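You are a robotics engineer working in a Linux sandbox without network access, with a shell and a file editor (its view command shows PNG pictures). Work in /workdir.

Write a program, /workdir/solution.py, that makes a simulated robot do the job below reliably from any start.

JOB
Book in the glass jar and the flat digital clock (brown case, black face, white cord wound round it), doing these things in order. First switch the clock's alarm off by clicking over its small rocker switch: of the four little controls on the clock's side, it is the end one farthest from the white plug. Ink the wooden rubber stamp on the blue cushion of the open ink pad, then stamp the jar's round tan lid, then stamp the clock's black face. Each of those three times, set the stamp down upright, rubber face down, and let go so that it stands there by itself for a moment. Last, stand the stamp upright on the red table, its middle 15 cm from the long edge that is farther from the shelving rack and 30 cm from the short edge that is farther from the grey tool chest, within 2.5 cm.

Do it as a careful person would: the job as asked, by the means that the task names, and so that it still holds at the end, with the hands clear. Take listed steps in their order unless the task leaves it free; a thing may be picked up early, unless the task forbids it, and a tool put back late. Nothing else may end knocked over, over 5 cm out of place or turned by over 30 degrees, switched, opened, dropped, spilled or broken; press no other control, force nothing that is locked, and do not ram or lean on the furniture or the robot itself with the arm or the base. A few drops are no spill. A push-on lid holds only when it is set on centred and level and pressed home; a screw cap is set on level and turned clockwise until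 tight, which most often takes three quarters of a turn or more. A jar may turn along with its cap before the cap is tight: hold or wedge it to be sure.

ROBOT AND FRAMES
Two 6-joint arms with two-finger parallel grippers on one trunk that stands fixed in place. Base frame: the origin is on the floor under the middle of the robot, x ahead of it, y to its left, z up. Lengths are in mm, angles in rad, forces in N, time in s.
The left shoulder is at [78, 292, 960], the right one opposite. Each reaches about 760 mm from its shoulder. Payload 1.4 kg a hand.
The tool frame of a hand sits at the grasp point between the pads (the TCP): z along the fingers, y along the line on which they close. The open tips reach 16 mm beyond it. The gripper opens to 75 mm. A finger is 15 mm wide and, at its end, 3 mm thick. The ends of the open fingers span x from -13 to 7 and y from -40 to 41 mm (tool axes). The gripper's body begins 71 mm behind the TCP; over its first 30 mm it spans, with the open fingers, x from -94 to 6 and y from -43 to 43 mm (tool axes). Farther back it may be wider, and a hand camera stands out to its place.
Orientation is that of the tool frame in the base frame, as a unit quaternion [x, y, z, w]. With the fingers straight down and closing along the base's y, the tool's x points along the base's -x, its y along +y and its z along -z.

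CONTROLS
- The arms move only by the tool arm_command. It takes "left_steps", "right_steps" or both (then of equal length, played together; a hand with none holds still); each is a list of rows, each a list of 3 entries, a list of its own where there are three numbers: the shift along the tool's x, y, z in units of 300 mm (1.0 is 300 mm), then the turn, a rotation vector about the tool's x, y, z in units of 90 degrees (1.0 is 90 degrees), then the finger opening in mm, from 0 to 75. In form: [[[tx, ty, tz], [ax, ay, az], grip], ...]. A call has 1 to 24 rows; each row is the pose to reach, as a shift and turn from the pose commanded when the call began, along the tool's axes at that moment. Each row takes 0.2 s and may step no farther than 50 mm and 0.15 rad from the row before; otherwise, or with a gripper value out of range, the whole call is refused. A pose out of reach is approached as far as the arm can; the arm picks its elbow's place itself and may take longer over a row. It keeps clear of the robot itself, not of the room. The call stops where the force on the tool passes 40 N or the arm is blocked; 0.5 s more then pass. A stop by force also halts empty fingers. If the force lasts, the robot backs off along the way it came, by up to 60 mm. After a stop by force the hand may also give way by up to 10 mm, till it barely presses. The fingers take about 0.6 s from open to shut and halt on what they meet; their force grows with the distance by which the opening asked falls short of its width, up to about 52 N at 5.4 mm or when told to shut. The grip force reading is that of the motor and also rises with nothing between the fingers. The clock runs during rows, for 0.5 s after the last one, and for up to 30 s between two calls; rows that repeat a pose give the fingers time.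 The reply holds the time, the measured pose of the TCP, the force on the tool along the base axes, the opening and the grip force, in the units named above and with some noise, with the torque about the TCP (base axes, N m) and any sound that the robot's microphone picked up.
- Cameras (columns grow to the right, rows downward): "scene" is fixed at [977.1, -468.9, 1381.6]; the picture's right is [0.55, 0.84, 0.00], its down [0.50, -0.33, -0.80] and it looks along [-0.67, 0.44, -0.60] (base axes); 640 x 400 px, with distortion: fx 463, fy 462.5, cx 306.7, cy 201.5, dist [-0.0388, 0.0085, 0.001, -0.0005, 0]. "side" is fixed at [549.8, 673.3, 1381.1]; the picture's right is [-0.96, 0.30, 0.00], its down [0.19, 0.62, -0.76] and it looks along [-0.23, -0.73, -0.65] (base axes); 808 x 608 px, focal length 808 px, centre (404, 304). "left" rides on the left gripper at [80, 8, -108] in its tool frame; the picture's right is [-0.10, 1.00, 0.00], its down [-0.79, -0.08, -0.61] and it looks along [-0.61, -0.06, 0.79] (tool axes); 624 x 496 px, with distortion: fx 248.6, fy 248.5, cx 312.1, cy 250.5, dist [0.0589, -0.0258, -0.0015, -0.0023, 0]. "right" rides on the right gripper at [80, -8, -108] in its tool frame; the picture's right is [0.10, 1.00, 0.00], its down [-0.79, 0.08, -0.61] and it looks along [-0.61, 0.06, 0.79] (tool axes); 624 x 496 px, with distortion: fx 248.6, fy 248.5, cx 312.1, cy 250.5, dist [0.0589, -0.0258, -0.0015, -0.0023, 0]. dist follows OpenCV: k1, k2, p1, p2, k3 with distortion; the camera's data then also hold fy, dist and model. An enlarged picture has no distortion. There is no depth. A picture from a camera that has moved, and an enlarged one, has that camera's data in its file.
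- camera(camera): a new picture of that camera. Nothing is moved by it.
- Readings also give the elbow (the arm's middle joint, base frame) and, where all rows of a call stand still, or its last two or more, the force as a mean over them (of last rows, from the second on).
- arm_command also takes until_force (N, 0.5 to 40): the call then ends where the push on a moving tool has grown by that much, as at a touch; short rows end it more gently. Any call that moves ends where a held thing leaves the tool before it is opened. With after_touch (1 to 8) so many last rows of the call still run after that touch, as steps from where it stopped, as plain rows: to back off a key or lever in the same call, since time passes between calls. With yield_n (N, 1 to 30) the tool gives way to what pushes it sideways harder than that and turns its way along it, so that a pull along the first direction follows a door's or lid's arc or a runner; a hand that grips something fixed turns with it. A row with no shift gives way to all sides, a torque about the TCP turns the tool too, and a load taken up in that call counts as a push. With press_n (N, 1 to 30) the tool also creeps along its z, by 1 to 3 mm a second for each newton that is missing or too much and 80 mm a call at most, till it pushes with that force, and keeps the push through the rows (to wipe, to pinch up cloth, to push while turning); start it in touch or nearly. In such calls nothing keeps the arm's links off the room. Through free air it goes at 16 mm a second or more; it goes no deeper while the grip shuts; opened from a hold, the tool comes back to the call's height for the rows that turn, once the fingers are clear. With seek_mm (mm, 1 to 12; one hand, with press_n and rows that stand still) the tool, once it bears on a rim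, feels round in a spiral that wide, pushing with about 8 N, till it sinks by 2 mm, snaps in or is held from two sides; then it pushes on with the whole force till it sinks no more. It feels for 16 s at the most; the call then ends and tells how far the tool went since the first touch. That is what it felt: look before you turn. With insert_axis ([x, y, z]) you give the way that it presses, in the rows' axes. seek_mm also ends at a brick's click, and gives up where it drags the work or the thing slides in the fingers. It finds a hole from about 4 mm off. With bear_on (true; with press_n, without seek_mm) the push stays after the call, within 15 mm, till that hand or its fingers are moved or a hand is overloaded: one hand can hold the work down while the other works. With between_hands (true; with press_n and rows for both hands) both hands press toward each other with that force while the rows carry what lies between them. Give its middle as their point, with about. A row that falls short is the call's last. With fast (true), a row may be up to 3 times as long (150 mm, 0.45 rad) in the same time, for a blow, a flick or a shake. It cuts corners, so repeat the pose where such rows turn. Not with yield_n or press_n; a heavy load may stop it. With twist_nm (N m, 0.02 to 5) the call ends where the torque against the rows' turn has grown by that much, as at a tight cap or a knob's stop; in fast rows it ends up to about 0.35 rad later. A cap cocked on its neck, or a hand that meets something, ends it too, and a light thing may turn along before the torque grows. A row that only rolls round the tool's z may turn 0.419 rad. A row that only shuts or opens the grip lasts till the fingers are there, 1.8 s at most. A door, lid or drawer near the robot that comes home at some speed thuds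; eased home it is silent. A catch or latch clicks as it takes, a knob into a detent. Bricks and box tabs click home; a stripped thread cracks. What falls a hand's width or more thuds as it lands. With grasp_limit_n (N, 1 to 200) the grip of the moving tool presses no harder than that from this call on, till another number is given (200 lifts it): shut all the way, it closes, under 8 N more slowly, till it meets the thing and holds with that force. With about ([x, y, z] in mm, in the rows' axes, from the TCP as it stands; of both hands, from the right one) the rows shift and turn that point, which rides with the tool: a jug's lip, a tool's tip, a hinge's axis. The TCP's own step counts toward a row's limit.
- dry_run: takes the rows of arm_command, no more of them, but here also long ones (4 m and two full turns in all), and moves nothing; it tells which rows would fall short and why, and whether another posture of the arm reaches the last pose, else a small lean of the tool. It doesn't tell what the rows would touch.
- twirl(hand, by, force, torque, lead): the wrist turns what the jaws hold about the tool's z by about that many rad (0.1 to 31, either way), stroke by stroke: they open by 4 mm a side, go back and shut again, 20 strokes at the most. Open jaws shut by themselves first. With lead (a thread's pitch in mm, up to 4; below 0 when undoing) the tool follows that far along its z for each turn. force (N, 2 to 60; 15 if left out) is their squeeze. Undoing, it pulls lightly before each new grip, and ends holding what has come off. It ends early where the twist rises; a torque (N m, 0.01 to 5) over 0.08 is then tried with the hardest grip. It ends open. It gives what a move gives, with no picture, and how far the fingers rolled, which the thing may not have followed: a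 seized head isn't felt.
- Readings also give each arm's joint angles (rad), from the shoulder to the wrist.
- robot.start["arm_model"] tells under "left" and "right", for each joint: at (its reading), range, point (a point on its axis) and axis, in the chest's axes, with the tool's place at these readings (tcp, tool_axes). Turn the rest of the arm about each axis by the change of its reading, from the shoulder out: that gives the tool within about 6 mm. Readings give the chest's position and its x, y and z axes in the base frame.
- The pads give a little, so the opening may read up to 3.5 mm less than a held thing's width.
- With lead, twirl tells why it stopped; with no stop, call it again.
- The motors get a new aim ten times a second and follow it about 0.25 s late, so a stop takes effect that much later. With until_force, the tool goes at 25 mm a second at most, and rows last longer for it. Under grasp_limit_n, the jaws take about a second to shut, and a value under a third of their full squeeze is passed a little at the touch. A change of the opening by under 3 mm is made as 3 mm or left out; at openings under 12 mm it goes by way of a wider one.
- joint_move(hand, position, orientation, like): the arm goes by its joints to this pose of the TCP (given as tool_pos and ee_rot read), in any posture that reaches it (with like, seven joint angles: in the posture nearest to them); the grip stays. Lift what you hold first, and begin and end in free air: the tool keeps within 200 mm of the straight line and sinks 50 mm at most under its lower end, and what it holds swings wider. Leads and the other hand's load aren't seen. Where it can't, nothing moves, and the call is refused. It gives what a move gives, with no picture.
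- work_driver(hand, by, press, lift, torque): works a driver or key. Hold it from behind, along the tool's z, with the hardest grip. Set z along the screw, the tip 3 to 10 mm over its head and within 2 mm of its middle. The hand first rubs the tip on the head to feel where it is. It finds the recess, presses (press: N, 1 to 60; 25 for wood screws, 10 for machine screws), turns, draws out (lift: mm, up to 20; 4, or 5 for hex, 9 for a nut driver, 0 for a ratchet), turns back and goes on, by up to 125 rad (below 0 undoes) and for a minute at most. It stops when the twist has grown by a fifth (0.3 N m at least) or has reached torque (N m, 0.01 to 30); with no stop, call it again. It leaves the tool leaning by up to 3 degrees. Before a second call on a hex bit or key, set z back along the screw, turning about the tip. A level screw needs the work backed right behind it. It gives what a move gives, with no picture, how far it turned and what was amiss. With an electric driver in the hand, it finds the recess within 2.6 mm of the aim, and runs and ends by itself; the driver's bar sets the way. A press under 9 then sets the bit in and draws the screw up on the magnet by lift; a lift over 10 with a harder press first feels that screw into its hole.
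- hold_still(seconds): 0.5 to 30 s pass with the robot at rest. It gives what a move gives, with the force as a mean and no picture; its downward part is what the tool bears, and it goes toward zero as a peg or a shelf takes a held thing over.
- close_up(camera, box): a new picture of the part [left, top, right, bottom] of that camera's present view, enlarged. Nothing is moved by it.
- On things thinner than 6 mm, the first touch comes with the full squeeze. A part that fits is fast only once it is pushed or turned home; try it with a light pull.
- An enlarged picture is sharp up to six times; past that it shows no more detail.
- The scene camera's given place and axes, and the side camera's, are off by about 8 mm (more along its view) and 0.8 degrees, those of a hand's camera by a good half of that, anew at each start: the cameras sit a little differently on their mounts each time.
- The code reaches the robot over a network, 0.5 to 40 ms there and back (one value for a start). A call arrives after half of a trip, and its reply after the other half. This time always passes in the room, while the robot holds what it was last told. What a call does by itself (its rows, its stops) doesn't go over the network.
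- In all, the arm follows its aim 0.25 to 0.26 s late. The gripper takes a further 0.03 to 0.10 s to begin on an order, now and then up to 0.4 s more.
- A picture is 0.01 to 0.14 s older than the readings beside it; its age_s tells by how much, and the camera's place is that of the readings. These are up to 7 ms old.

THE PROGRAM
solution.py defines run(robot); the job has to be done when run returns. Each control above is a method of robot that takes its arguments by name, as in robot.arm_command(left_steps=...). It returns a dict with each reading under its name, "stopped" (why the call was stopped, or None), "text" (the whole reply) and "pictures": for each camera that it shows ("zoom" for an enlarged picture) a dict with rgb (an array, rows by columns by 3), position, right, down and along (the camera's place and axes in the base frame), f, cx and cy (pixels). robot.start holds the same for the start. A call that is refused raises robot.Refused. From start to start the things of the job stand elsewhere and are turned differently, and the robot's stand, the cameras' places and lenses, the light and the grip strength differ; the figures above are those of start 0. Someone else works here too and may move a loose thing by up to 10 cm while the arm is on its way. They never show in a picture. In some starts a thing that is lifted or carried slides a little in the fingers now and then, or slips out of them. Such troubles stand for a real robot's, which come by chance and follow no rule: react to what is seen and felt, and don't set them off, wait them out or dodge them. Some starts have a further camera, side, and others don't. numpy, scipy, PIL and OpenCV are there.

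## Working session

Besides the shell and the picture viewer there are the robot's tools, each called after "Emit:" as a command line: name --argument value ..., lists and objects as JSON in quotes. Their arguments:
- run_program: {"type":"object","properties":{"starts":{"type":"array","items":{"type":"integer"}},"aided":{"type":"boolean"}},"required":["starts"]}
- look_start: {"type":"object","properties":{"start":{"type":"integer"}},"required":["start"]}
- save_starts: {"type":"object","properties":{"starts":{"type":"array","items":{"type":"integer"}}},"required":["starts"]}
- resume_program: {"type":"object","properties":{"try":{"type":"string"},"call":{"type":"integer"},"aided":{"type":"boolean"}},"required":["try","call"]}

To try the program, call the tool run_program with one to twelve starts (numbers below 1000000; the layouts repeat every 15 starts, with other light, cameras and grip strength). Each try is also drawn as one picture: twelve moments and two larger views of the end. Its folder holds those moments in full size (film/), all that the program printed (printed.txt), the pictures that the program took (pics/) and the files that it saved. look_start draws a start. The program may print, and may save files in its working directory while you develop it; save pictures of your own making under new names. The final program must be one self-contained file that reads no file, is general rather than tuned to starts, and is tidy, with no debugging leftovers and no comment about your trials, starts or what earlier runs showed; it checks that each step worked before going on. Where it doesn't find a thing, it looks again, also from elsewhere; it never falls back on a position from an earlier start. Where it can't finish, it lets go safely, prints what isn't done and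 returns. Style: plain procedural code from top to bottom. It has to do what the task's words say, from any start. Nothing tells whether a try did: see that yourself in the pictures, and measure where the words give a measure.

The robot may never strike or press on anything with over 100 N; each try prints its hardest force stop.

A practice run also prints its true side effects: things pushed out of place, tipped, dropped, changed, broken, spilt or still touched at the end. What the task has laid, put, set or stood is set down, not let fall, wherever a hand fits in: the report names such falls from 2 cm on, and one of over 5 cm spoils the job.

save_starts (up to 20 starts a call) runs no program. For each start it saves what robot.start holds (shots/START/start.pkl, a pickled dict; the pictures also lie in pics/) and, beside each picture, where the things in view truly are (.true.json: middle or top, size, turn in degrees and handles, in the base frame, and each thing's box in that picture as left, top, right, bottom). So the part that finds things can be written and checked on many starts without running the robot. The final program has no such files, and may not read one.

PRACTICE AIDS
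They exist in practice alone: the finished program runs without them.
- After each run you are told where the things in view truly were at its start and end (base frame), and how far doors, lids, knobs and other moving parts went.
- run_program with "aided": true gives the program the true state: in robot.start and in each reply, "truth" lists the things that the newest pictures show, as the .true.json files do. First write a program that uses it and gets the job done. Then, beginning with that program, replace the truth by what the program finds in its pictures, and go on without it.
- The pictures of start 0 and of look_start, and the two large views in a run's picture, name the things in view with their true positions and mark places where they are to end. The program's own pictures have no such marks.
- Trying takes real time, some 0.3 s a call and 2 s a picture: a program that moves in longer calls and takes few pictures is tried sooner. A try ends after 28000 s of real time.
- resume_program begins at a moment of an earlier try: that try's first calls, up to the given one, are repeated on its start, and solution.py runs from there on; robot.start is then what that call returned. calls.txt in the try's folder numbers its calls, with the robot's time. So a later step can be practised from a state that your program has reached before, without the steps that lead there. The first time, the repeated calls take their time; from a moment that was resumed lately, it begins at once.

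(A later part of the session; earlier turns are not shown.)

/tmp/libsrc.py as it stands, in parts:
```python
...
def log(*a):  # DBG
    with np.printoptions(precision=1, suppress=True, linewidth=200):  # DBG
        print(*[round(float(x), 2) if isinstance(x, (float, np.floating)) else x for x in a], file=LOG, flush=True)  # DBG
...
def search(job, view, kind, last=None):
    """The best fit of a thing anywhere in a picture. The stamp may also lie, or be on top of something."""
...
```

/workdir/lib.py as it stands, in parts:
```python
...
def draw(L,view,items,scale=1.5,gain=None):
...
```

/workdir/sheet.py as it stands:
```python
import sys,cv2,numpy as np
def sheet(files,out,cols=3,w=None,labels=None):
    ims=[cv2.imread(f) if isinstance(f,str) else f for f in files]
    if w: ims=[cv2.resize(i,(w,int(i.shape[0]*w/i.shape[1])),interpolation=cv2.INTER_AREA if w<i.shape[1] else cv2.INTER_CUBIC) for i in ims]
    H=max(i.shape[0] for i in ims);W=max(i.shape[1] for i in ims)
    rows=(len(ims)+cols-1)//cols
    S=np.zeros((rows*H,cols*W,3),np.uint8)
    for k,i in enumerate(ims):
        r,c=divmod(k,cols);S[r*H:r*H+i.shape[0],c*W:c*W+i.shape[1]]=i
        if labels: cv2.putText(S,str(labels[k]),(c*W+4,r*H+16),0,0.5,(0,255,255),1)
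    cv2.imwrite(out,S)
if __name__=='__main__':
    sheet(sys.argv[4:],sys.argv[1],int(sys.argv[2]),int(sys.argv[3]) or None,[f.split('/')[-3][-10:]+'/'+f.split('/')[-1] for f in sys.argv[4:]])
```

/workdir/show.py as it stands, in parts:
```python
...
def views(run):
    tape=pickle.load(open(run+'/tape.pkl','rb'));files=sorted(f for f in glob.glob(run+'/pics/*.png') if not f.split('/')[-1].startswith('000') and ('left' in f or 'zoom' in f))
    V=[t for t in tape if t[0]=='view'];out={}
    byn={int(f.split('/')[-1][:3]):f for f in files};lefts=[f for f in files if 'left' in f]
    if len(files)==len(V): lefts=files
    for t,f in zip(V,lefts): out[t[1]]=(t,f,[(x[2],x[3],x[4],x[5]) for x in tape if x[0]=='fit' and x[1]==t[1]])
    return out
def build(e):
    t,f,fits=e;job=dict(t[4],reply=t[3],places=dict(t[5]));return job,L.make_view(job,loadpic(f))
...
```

```bash
cd /workdir && for s in 103 117; do echo == $s; awk '/^TRY clock/{f=1} f{print} /^ASIDE/{exit}' runs/024_start$s/log.txt | grep "PLAN\|in hand\|NOT\|near clock\|grip" | sed -e 's/  */ /g' | cut -c1-170; done; echo == 108; awk '/^FOUND clock/{f=1} f{print} /^STOOD clock/{exit}' runs/024_start108/log.txt | grep "PLAN\|in hand\|NOT\|near\|grip\|lowered\|release\|STOOD" | sed -e 's/  */ /g' | cut -c1-190;  echo == 110; awk '/^TRY clock/{f=1} f{print} /^STOOD clock/{exit}' runs/024_start110/log.txt | grep "PLAN\|NOT\|near\|grip\|lowered\|release\|STOOD" | sed -e 's/  */ /g' | cut -c1-190
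```

```text
== 103
PLAN clock [ 0. 48. 0. 9.9 48. ] 4 0
 grip 0 30.0 27.5 at [573.1 133.1 909.4] F [ 0.5 -0.4 1.4]
 in hand: knob [-3.7 0.1 -5. ] axis [-47. -0.4] w 30.0 [('rubber st', [574.0, 135.0, 914.0], -115.0, 0, None)]
 in hand: knob [ 1.2 1.8 -8.8] axis [-40.5 2.2] w 30.0 [('rubber st', [451.0, -128.0, 921.0], -135.0, 1, None)]
 near clock (551.7 -205.3 768.8 yaw 45.2 lean 0.9) 233 0.67
NOT SET clock True
== 117
PLAN clock [-10. 52. 0. 4.3 52. ] 4 0
 grip 0 30.0 25.8 at [610.4 168.4 903.3] F [-1.5 0.4 1.5]
 in hand: knob [-0.7 -0.2 -5. ] axis [-51.5 0.4] w 30.0 [('rubber st', [608.0, 168.0, 916.0], -121.0, 0, None)]
 in hand: knob [ 9.1 1. -12.2] axis [-39.2 1.6] w 30.0 [('rubber st', [483.0, -86.0, 913.0], -136.0, 1, None)]
 near clock (590.2 -162.3 757.2 yaw 44.9 lean 0.6) 236 0.64
NOT SET clock True
== 108
 in hand: knob [-5.3 -0.4 2.3] axis [-73.4 -2.3] w 30.0 [('rubber st', [482.0, -87.0, 909.0], -138.0, 10, None)]
 near clock (632.1 -197.0 751.7 yaw 44.7 lean 0.6) 229 0.59
 in hand: knob [-5. -0.8 1.5] axis [-73.3 -4.3] w 30.0 [('rubber st', [559.0, -160.0, 866.0], -137.0, 9, None)]
 near clock (633.2 -198.0 752.2 yaw 46.1 lean 0.8) 231 0.39
 lowered [20.8 18.6 16.6 13.5 9.9 7.8 5.4 2.4 1.5 1.5] [-2.2 2.1 2.6]
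 in hand: knob [-5.1 -0.5 1.6] axis [-73.7 -4.3] w 30.0 [('rubber st', [558.0, -160.0, 847.0], -137.0, 10, None)]
 near clock (632.6 -195.1 750.1 yaw 44.6 lean 0.7) 145 0.43
 release at [-1.8 0.9 3.2] [('rubber st', [558.0, -160.0, 847.0], -137.0, 10, None)]
 grip 75 75.1 0.0 at [ 568.5 -155.7 858.5] F [-2.6 1.1 1.4]
 near stamp (572.9 -162.7 799.2 yaw 45.6 lean 0.3) 64 0.7
 near clock (631.1 -194.4 751.2 yaw 44.9 lean 0.3) 249 0.59
STOOD clock [-2.9 -6.5 1. ] [('rubber st', [563.0, -165.0, 845.0], -137.0, 0, None), ('digital c', [622.0, -196.0, 785.0], -135.0, 0, None)]
== 110
PLAN clock [-20. 48. 0. 6. 48.] 4 0
 near stamp (646.1 207.9 849.4 yaw 48.3 lean 0.3) 97 0.92
 near stamp (646.0 204.2 849.0 yaw 47.1 lean 0.3) 115 0.88
 near stamp (647.1 205.0 848.8 yaw 48.3 lean 0.1) 122 0.84
 grip 0 30.1 28.4 at [646.3 204.4 908. ] F [-2.9 0.3 0.3]
 near clock (622.1 -130.4 762.9 yaw 44.5 lean 0.5) 258 0.66
 near clock (624.0 -128.9 762.9 yaw 44.5 lean 0.7) 381 0.64
 lowered [14.5 10.5 8.2 6.8 3.1 4.6 1.5 1.6 1.1] [-0.4 0.3 1.6]
 near clock (623.9 -128.4 762.2 yaw 44.7 lean 0.5) 433 0.67
 release at [ 0.1 -2.2 1.5] [('rubber st', [566.0, -92.0, 846.0], -137.0, 1, None)]
 grip 75 74.6 0.1 at [565.2 -92.3 864.6] F [ 0.2 -2. 2.2]
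 near stamp (565.2 -94.6 811.7 yaw 45.1 lean 0.4) 68 0.67
 near clock (621.7 -129.6 763.7 yaw 44.6 lean 0.5) 405 0.68
STOOD clock [ 0.3 -7.3 0.2] [('rubber st', [566.0, -92.0, 845.0], -137.0, 0, None), ('digital c', [621.0, -126.0, 785.0], -135.0, 0, None)]
```

```bash
cd /workdir && python3 show.py 024_start108 33 34 35 38 crop=120,90,520,390 s=2 c=2; python3 - <<'EOF'
import glob,re
rows=[]
for d in sorted(glob.glob('runs/01[5-9]*')+glob.glob('runs/02[0-9]*')):
    try: L=open(d+'/log.txt').read().split('\n')
    except: continue
    z=None
    for i,l in enumerate(L):
        m=re.search(r'near clock \((\S+) (\S+) (\S+)',l)
        if m: z=float(m[3])
        if l.startswith('HOLD'):
            g=float(re.search(r'\[\s*\S+\s+\S+\s+(\S+?)\s*\]',l)[1]);s=int(d.split('start')[1]);rows.append((s%15,s,z,g,round(z+g-760,1)));break
import itertools
for k,g in itertools.groupby(sorted(rows),key=lambda r:r[0]): print(k,[(r[1],round(r[2]-760),round(r[3]),round(r[4])) for r in g])
EOF
```

```text
0 [(15, 9, -6, 4)]
1 [(1, 0, 2, 2), (1, 0, 1, 1), (16, -1, 2, 1), (31, 0, 0, 1)]
2 [(2, 10, -14, -4), (17, 3, -7, -4)]
3 [(3, -1, 5, 4), (3, -1, 5, 4), (3, -1, 4, 4), (33, -4, 7, 3), (108, -3, 7, 4)]
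4 [(4, 16, -21, -4), (19, 13, -17, -4)]
5 [(20, 2, -5, -3), (20, 2, -5, -2), (50, 7, -9, -2), (110, 2, -5, -2), (110, 7, -10, -2)]
6 [(6, -2, 5, 3), (21, -2, 6, 3), (21, -2, 5, 3)]
7 [(22, 20, -24, -3), (37, 23, -26, -3), (112, 19, -22, -3)]
8 [(8, -2, -8, -10), (23, -2, -8, -10), (113, -3, -7, -10)]
9 [(9, 30, -26, 4), (9, 30, -26, 4), (24, 32, -28, 4), (114, 30, -26, 4)]
10 [(10, 17, -12, 5), (25, 18, -14, 5), (115, 16, -11, 5)]
11 [(11, -4, 6, 2), (26, -2, 4, 3), (116, -3, 6, 3)]
12 [(12, -2, 8, 6), (27, 1, 5, 6), (117, -1, 7, 6)]
13 [(13, 14, -12, 2), (28, 10, -9, 2), (103, 15, -13, 2), (118, 13, -11, 2)]
14 [(14, 16, -16, 0), (29, 16, -15, 0)]
```

View /workdir/v/a.png

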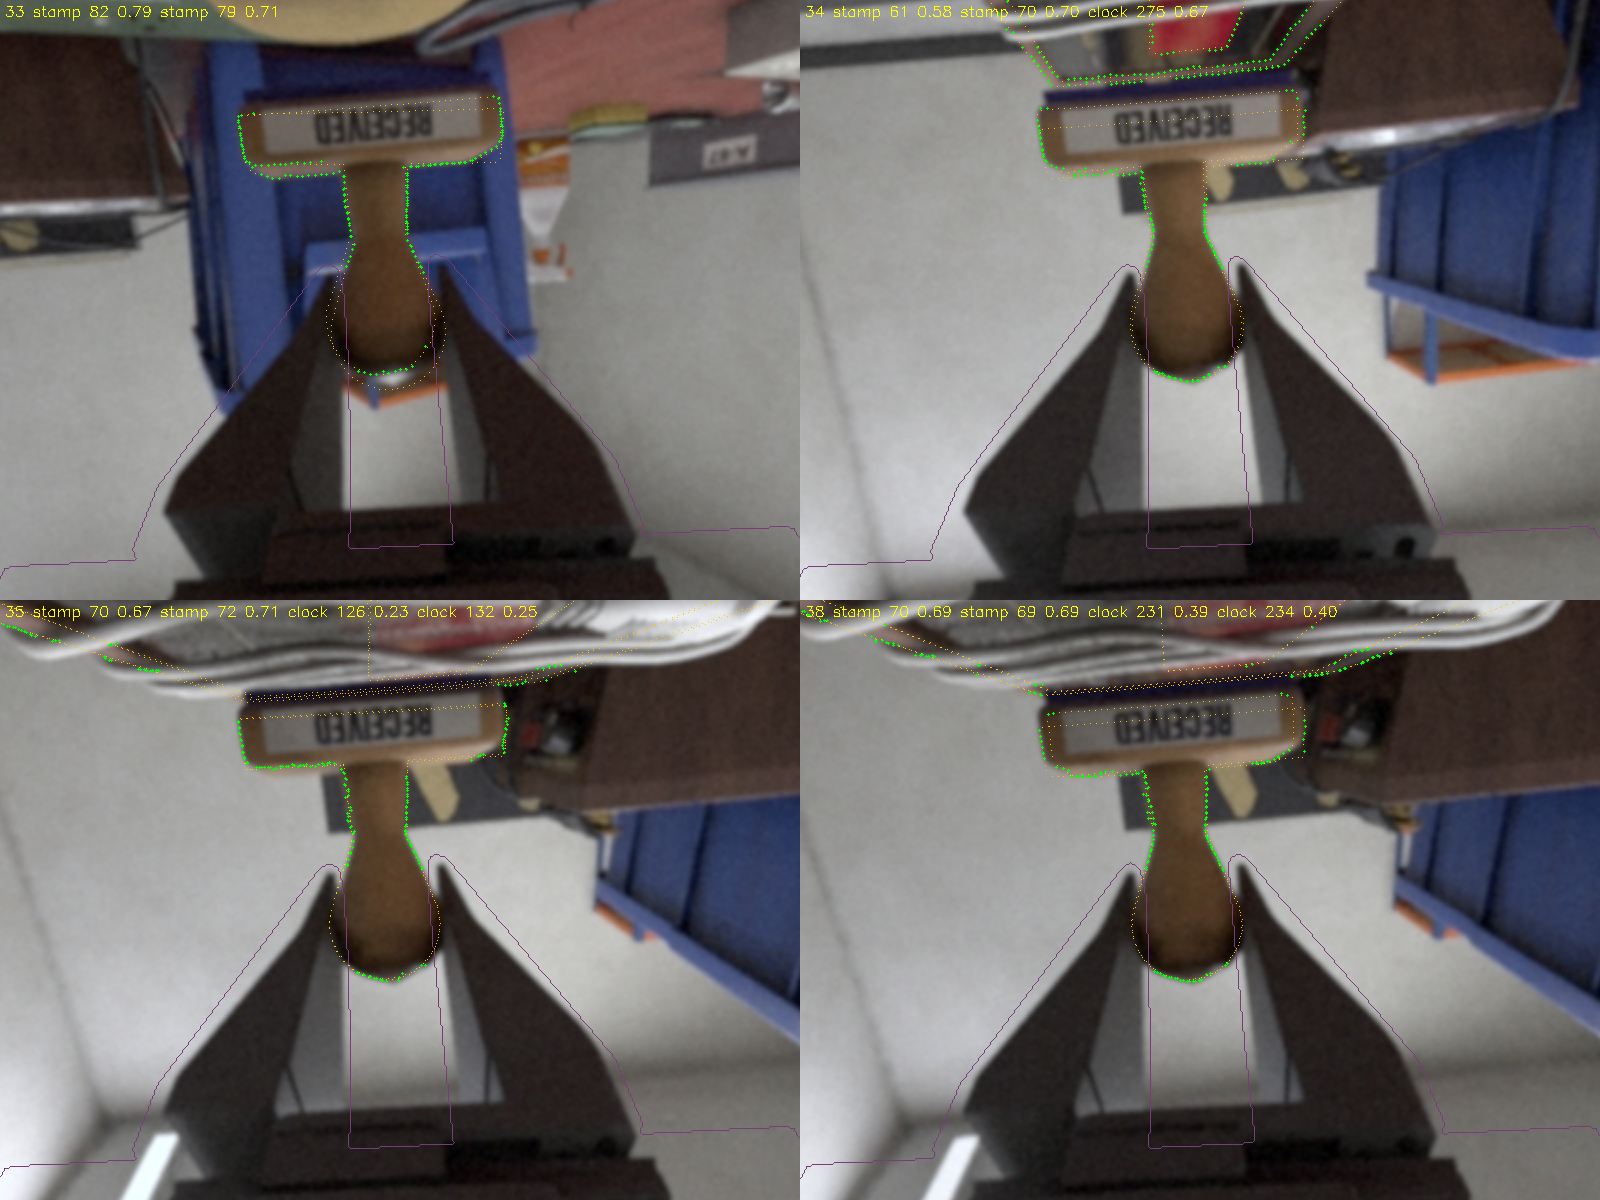

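```bash
cd /workdir && cat > hv.py <<'EOF'
"""list in-hand looks: estimated vs true tilt, for all dev runs"""
import glob,re,sys
for d in sorted(glob.glob('runs/01[5-8]*')+glob.glob('runs/020*')+glob.glob('runs/02[4-9]*')):
    try: L=open(d+'/log.txt').read().split('\n')
    except: continue
    n=0;prev=None;tr=None
    for i,l in enumerate(L):
        if l.startswith('  look'): n=int(l.split()[1])
        if l.startswith('  grip 0'): prev=None
        if l.startswith('   in hand'):
            m=re.search(r'knob \[(.*?)\] axis \[(.*?)\] w (\S+)',l);k=[float(x) for x in m[1].split()];a=[float(x) for x in m[2].split()]
            t=re.search(r"\], \S+, (\d+), None",l)
            if prev and (abs(a[0]-prev[1][0])>4 or max(abs(x-y) for x,y in zip(k,prev[0]))>4):
                print(d[5:],prev[2],n,'knob',prev[0],k,'axis',prev[1],a,'true tilt',prev[3],t and t[1],'|',re.sub(r'\(.*\)','',L[i-2]).strip(),re.sub(r'\(.*\)','',L[i-1]).strip())
            prev=(k,a,n,t and t[1])
EOF
python3 hv.py
```

```text
015_start6 36 37 knob [1.0, 0.0, -5.0] [5.3, 0.3, -7.2] axis [-43.2, -0.5] [-37.8, 0.3] true tilt 2 1 | held stamp  84 0.78 best9 stamp  95 0.9
015_start6 38 39 knob [4.4, 0.0, -6.9] [1.1, 0.2, -4.7] axis [-38.2, 0.3] [-42.4, -0.4] true tilt 28 5 | held stamp  80 0.76 best9 stamp  92 0.87
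015_start6 45 46 knob [-0.5, -0.3, -3.5] [4.8, 0.5, -7.1] axis [-44.2, -0.5] [-37.4, 0.1] true tilt 0 2 | held stamp  69 0.66 best9 stamp  82 0.77
018_start14 18 19 knob [-1.6, 0.5, -6.0] [0.9, 0.5, -4.9] axis [-40.8, 2.0] [-35.9, 2.7] true tilt 1 2 | held stamp  69 0.73 best9 stamp  77 0.86
020_start26 37 38 knob [-3.5, -0.2, -5.3] [5.8, 0.6, -11.4] axis [-39.3, 0.1] [-28.8, 1.6] true tilt 0 1 | held stamp  52 0.56 best9 stamp  65 0.69
024_start103 33 34 knob [-3.7, 0.1, -5.0] [1.2, 1.8, -8.8] axis [-47.0, -0.4] [-40.5, 2.2] true tilt 0 1 | held stamp  72 0.67 best9 stamp  89 0.82
024_start103 34 35 knob [1.2, 1.8, -8.8] [-3.2, -0.1, -5.1] axis [-40.5, 2.2] [-45.9, -0.9] true tilt 1 7 | held stamp  69 0.65 best9 stamp  93 0.85
024_start108 33 34 knob [-2.2, 0.1, -4.7] [-5.1, -0.4, 2.1] axis [-63.4, 0.1] [-74.0, -4.1] true tilt 0 1 | held stamp  61 0.58 best9 stamp  70 0.7
024_start113 16 17 knob [1.6, 0.5, -6.3] [4.9, 1.6, -6.7] axis [-38.6, 1.3] [-34.0, 2.6] true tilt 0 2 | held stamp  69 0.72 best9 stamp  80 0.83
024_start113 31 32 knob [-0.7, 0.5, -3.4] [5.4, 1.4, -3.1] axis [-39.6, -0.0] [-33.3, 3.3] true tilt 0 3 | held stamp  62 0.65 best9 stamp  79 0.82
024_start117 34 35 knob [-0.7, -0.2, -5.0] [9.1, 1.0, -12.2] axis [-51.5, 0.4] [-39.2, 1.6] true tilt 0 1 | held stamp  54 0.56 best9 stamp  67 0.68
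024_start117 35 36 knob [9.1, 1.0, -12.2] [1.6, 0.4, -7.3] axis [-39.2, 1.6] [-48.0, 1.1] true tilt 1 12 | held stamp  63 0.64 best9 stamp  77 0.81
024_start117 43 44 knob [-0.7, -0.8, -2.1] [3.1, -0.4, -5.5] axis [-52.0, 0.7] [-47.3, -1.0] true tilt 2 1 | held stamp  69 0.72 best9 stamp  80 0.83
```

```bash
cd /workdir; cat > hv2.py <<'EOF'
import show,sys,cv2,numpy as np,lib,glob
from sheet import sheet
L=show.L;ims=[];lab=[]
for a in sys.argv[1:]:
    r,ns=a.split(':');V=show.views('runs/'+r)
    for n in ns.split(','):
        job,v=show.build(V[int(n)]);f=[x for x in V[int(n)][2] if x[0]=='stamp'][:1]
        im=lib.draw(L,v,[(k,T) for k,T,c,s in f],2.5)
        ims.append(im[int(95*2.5):int(305*2.5),int(215*2.5):int(395*2.5)]);lab.append('%s %s %.2f'%(r[4:],n,f[0][3]))
sheet(ims,'v/a.png',4,None,lab)
EOF
python3 hv2.py 024_start117:34,35 020_start26:37,38 024_start113:31,32 024_start103:33,34
```

```text
(no output)
```

View /workdir/v/a.png

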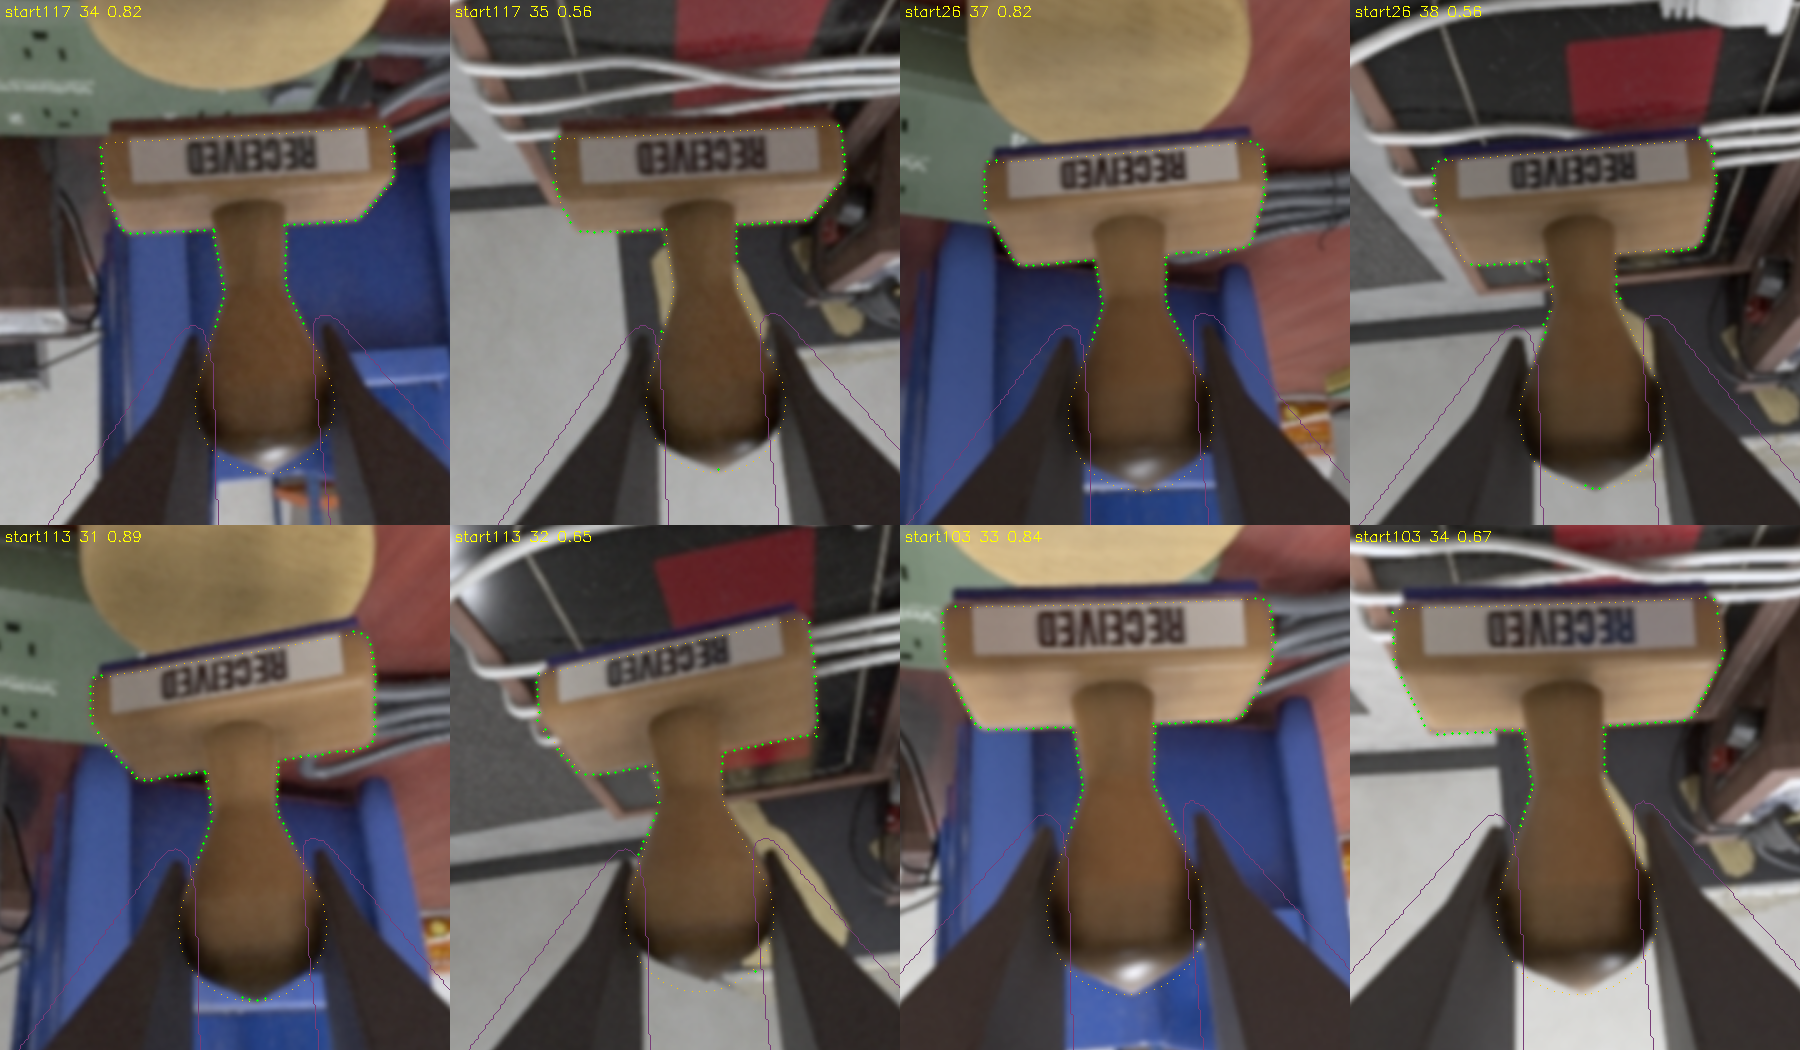

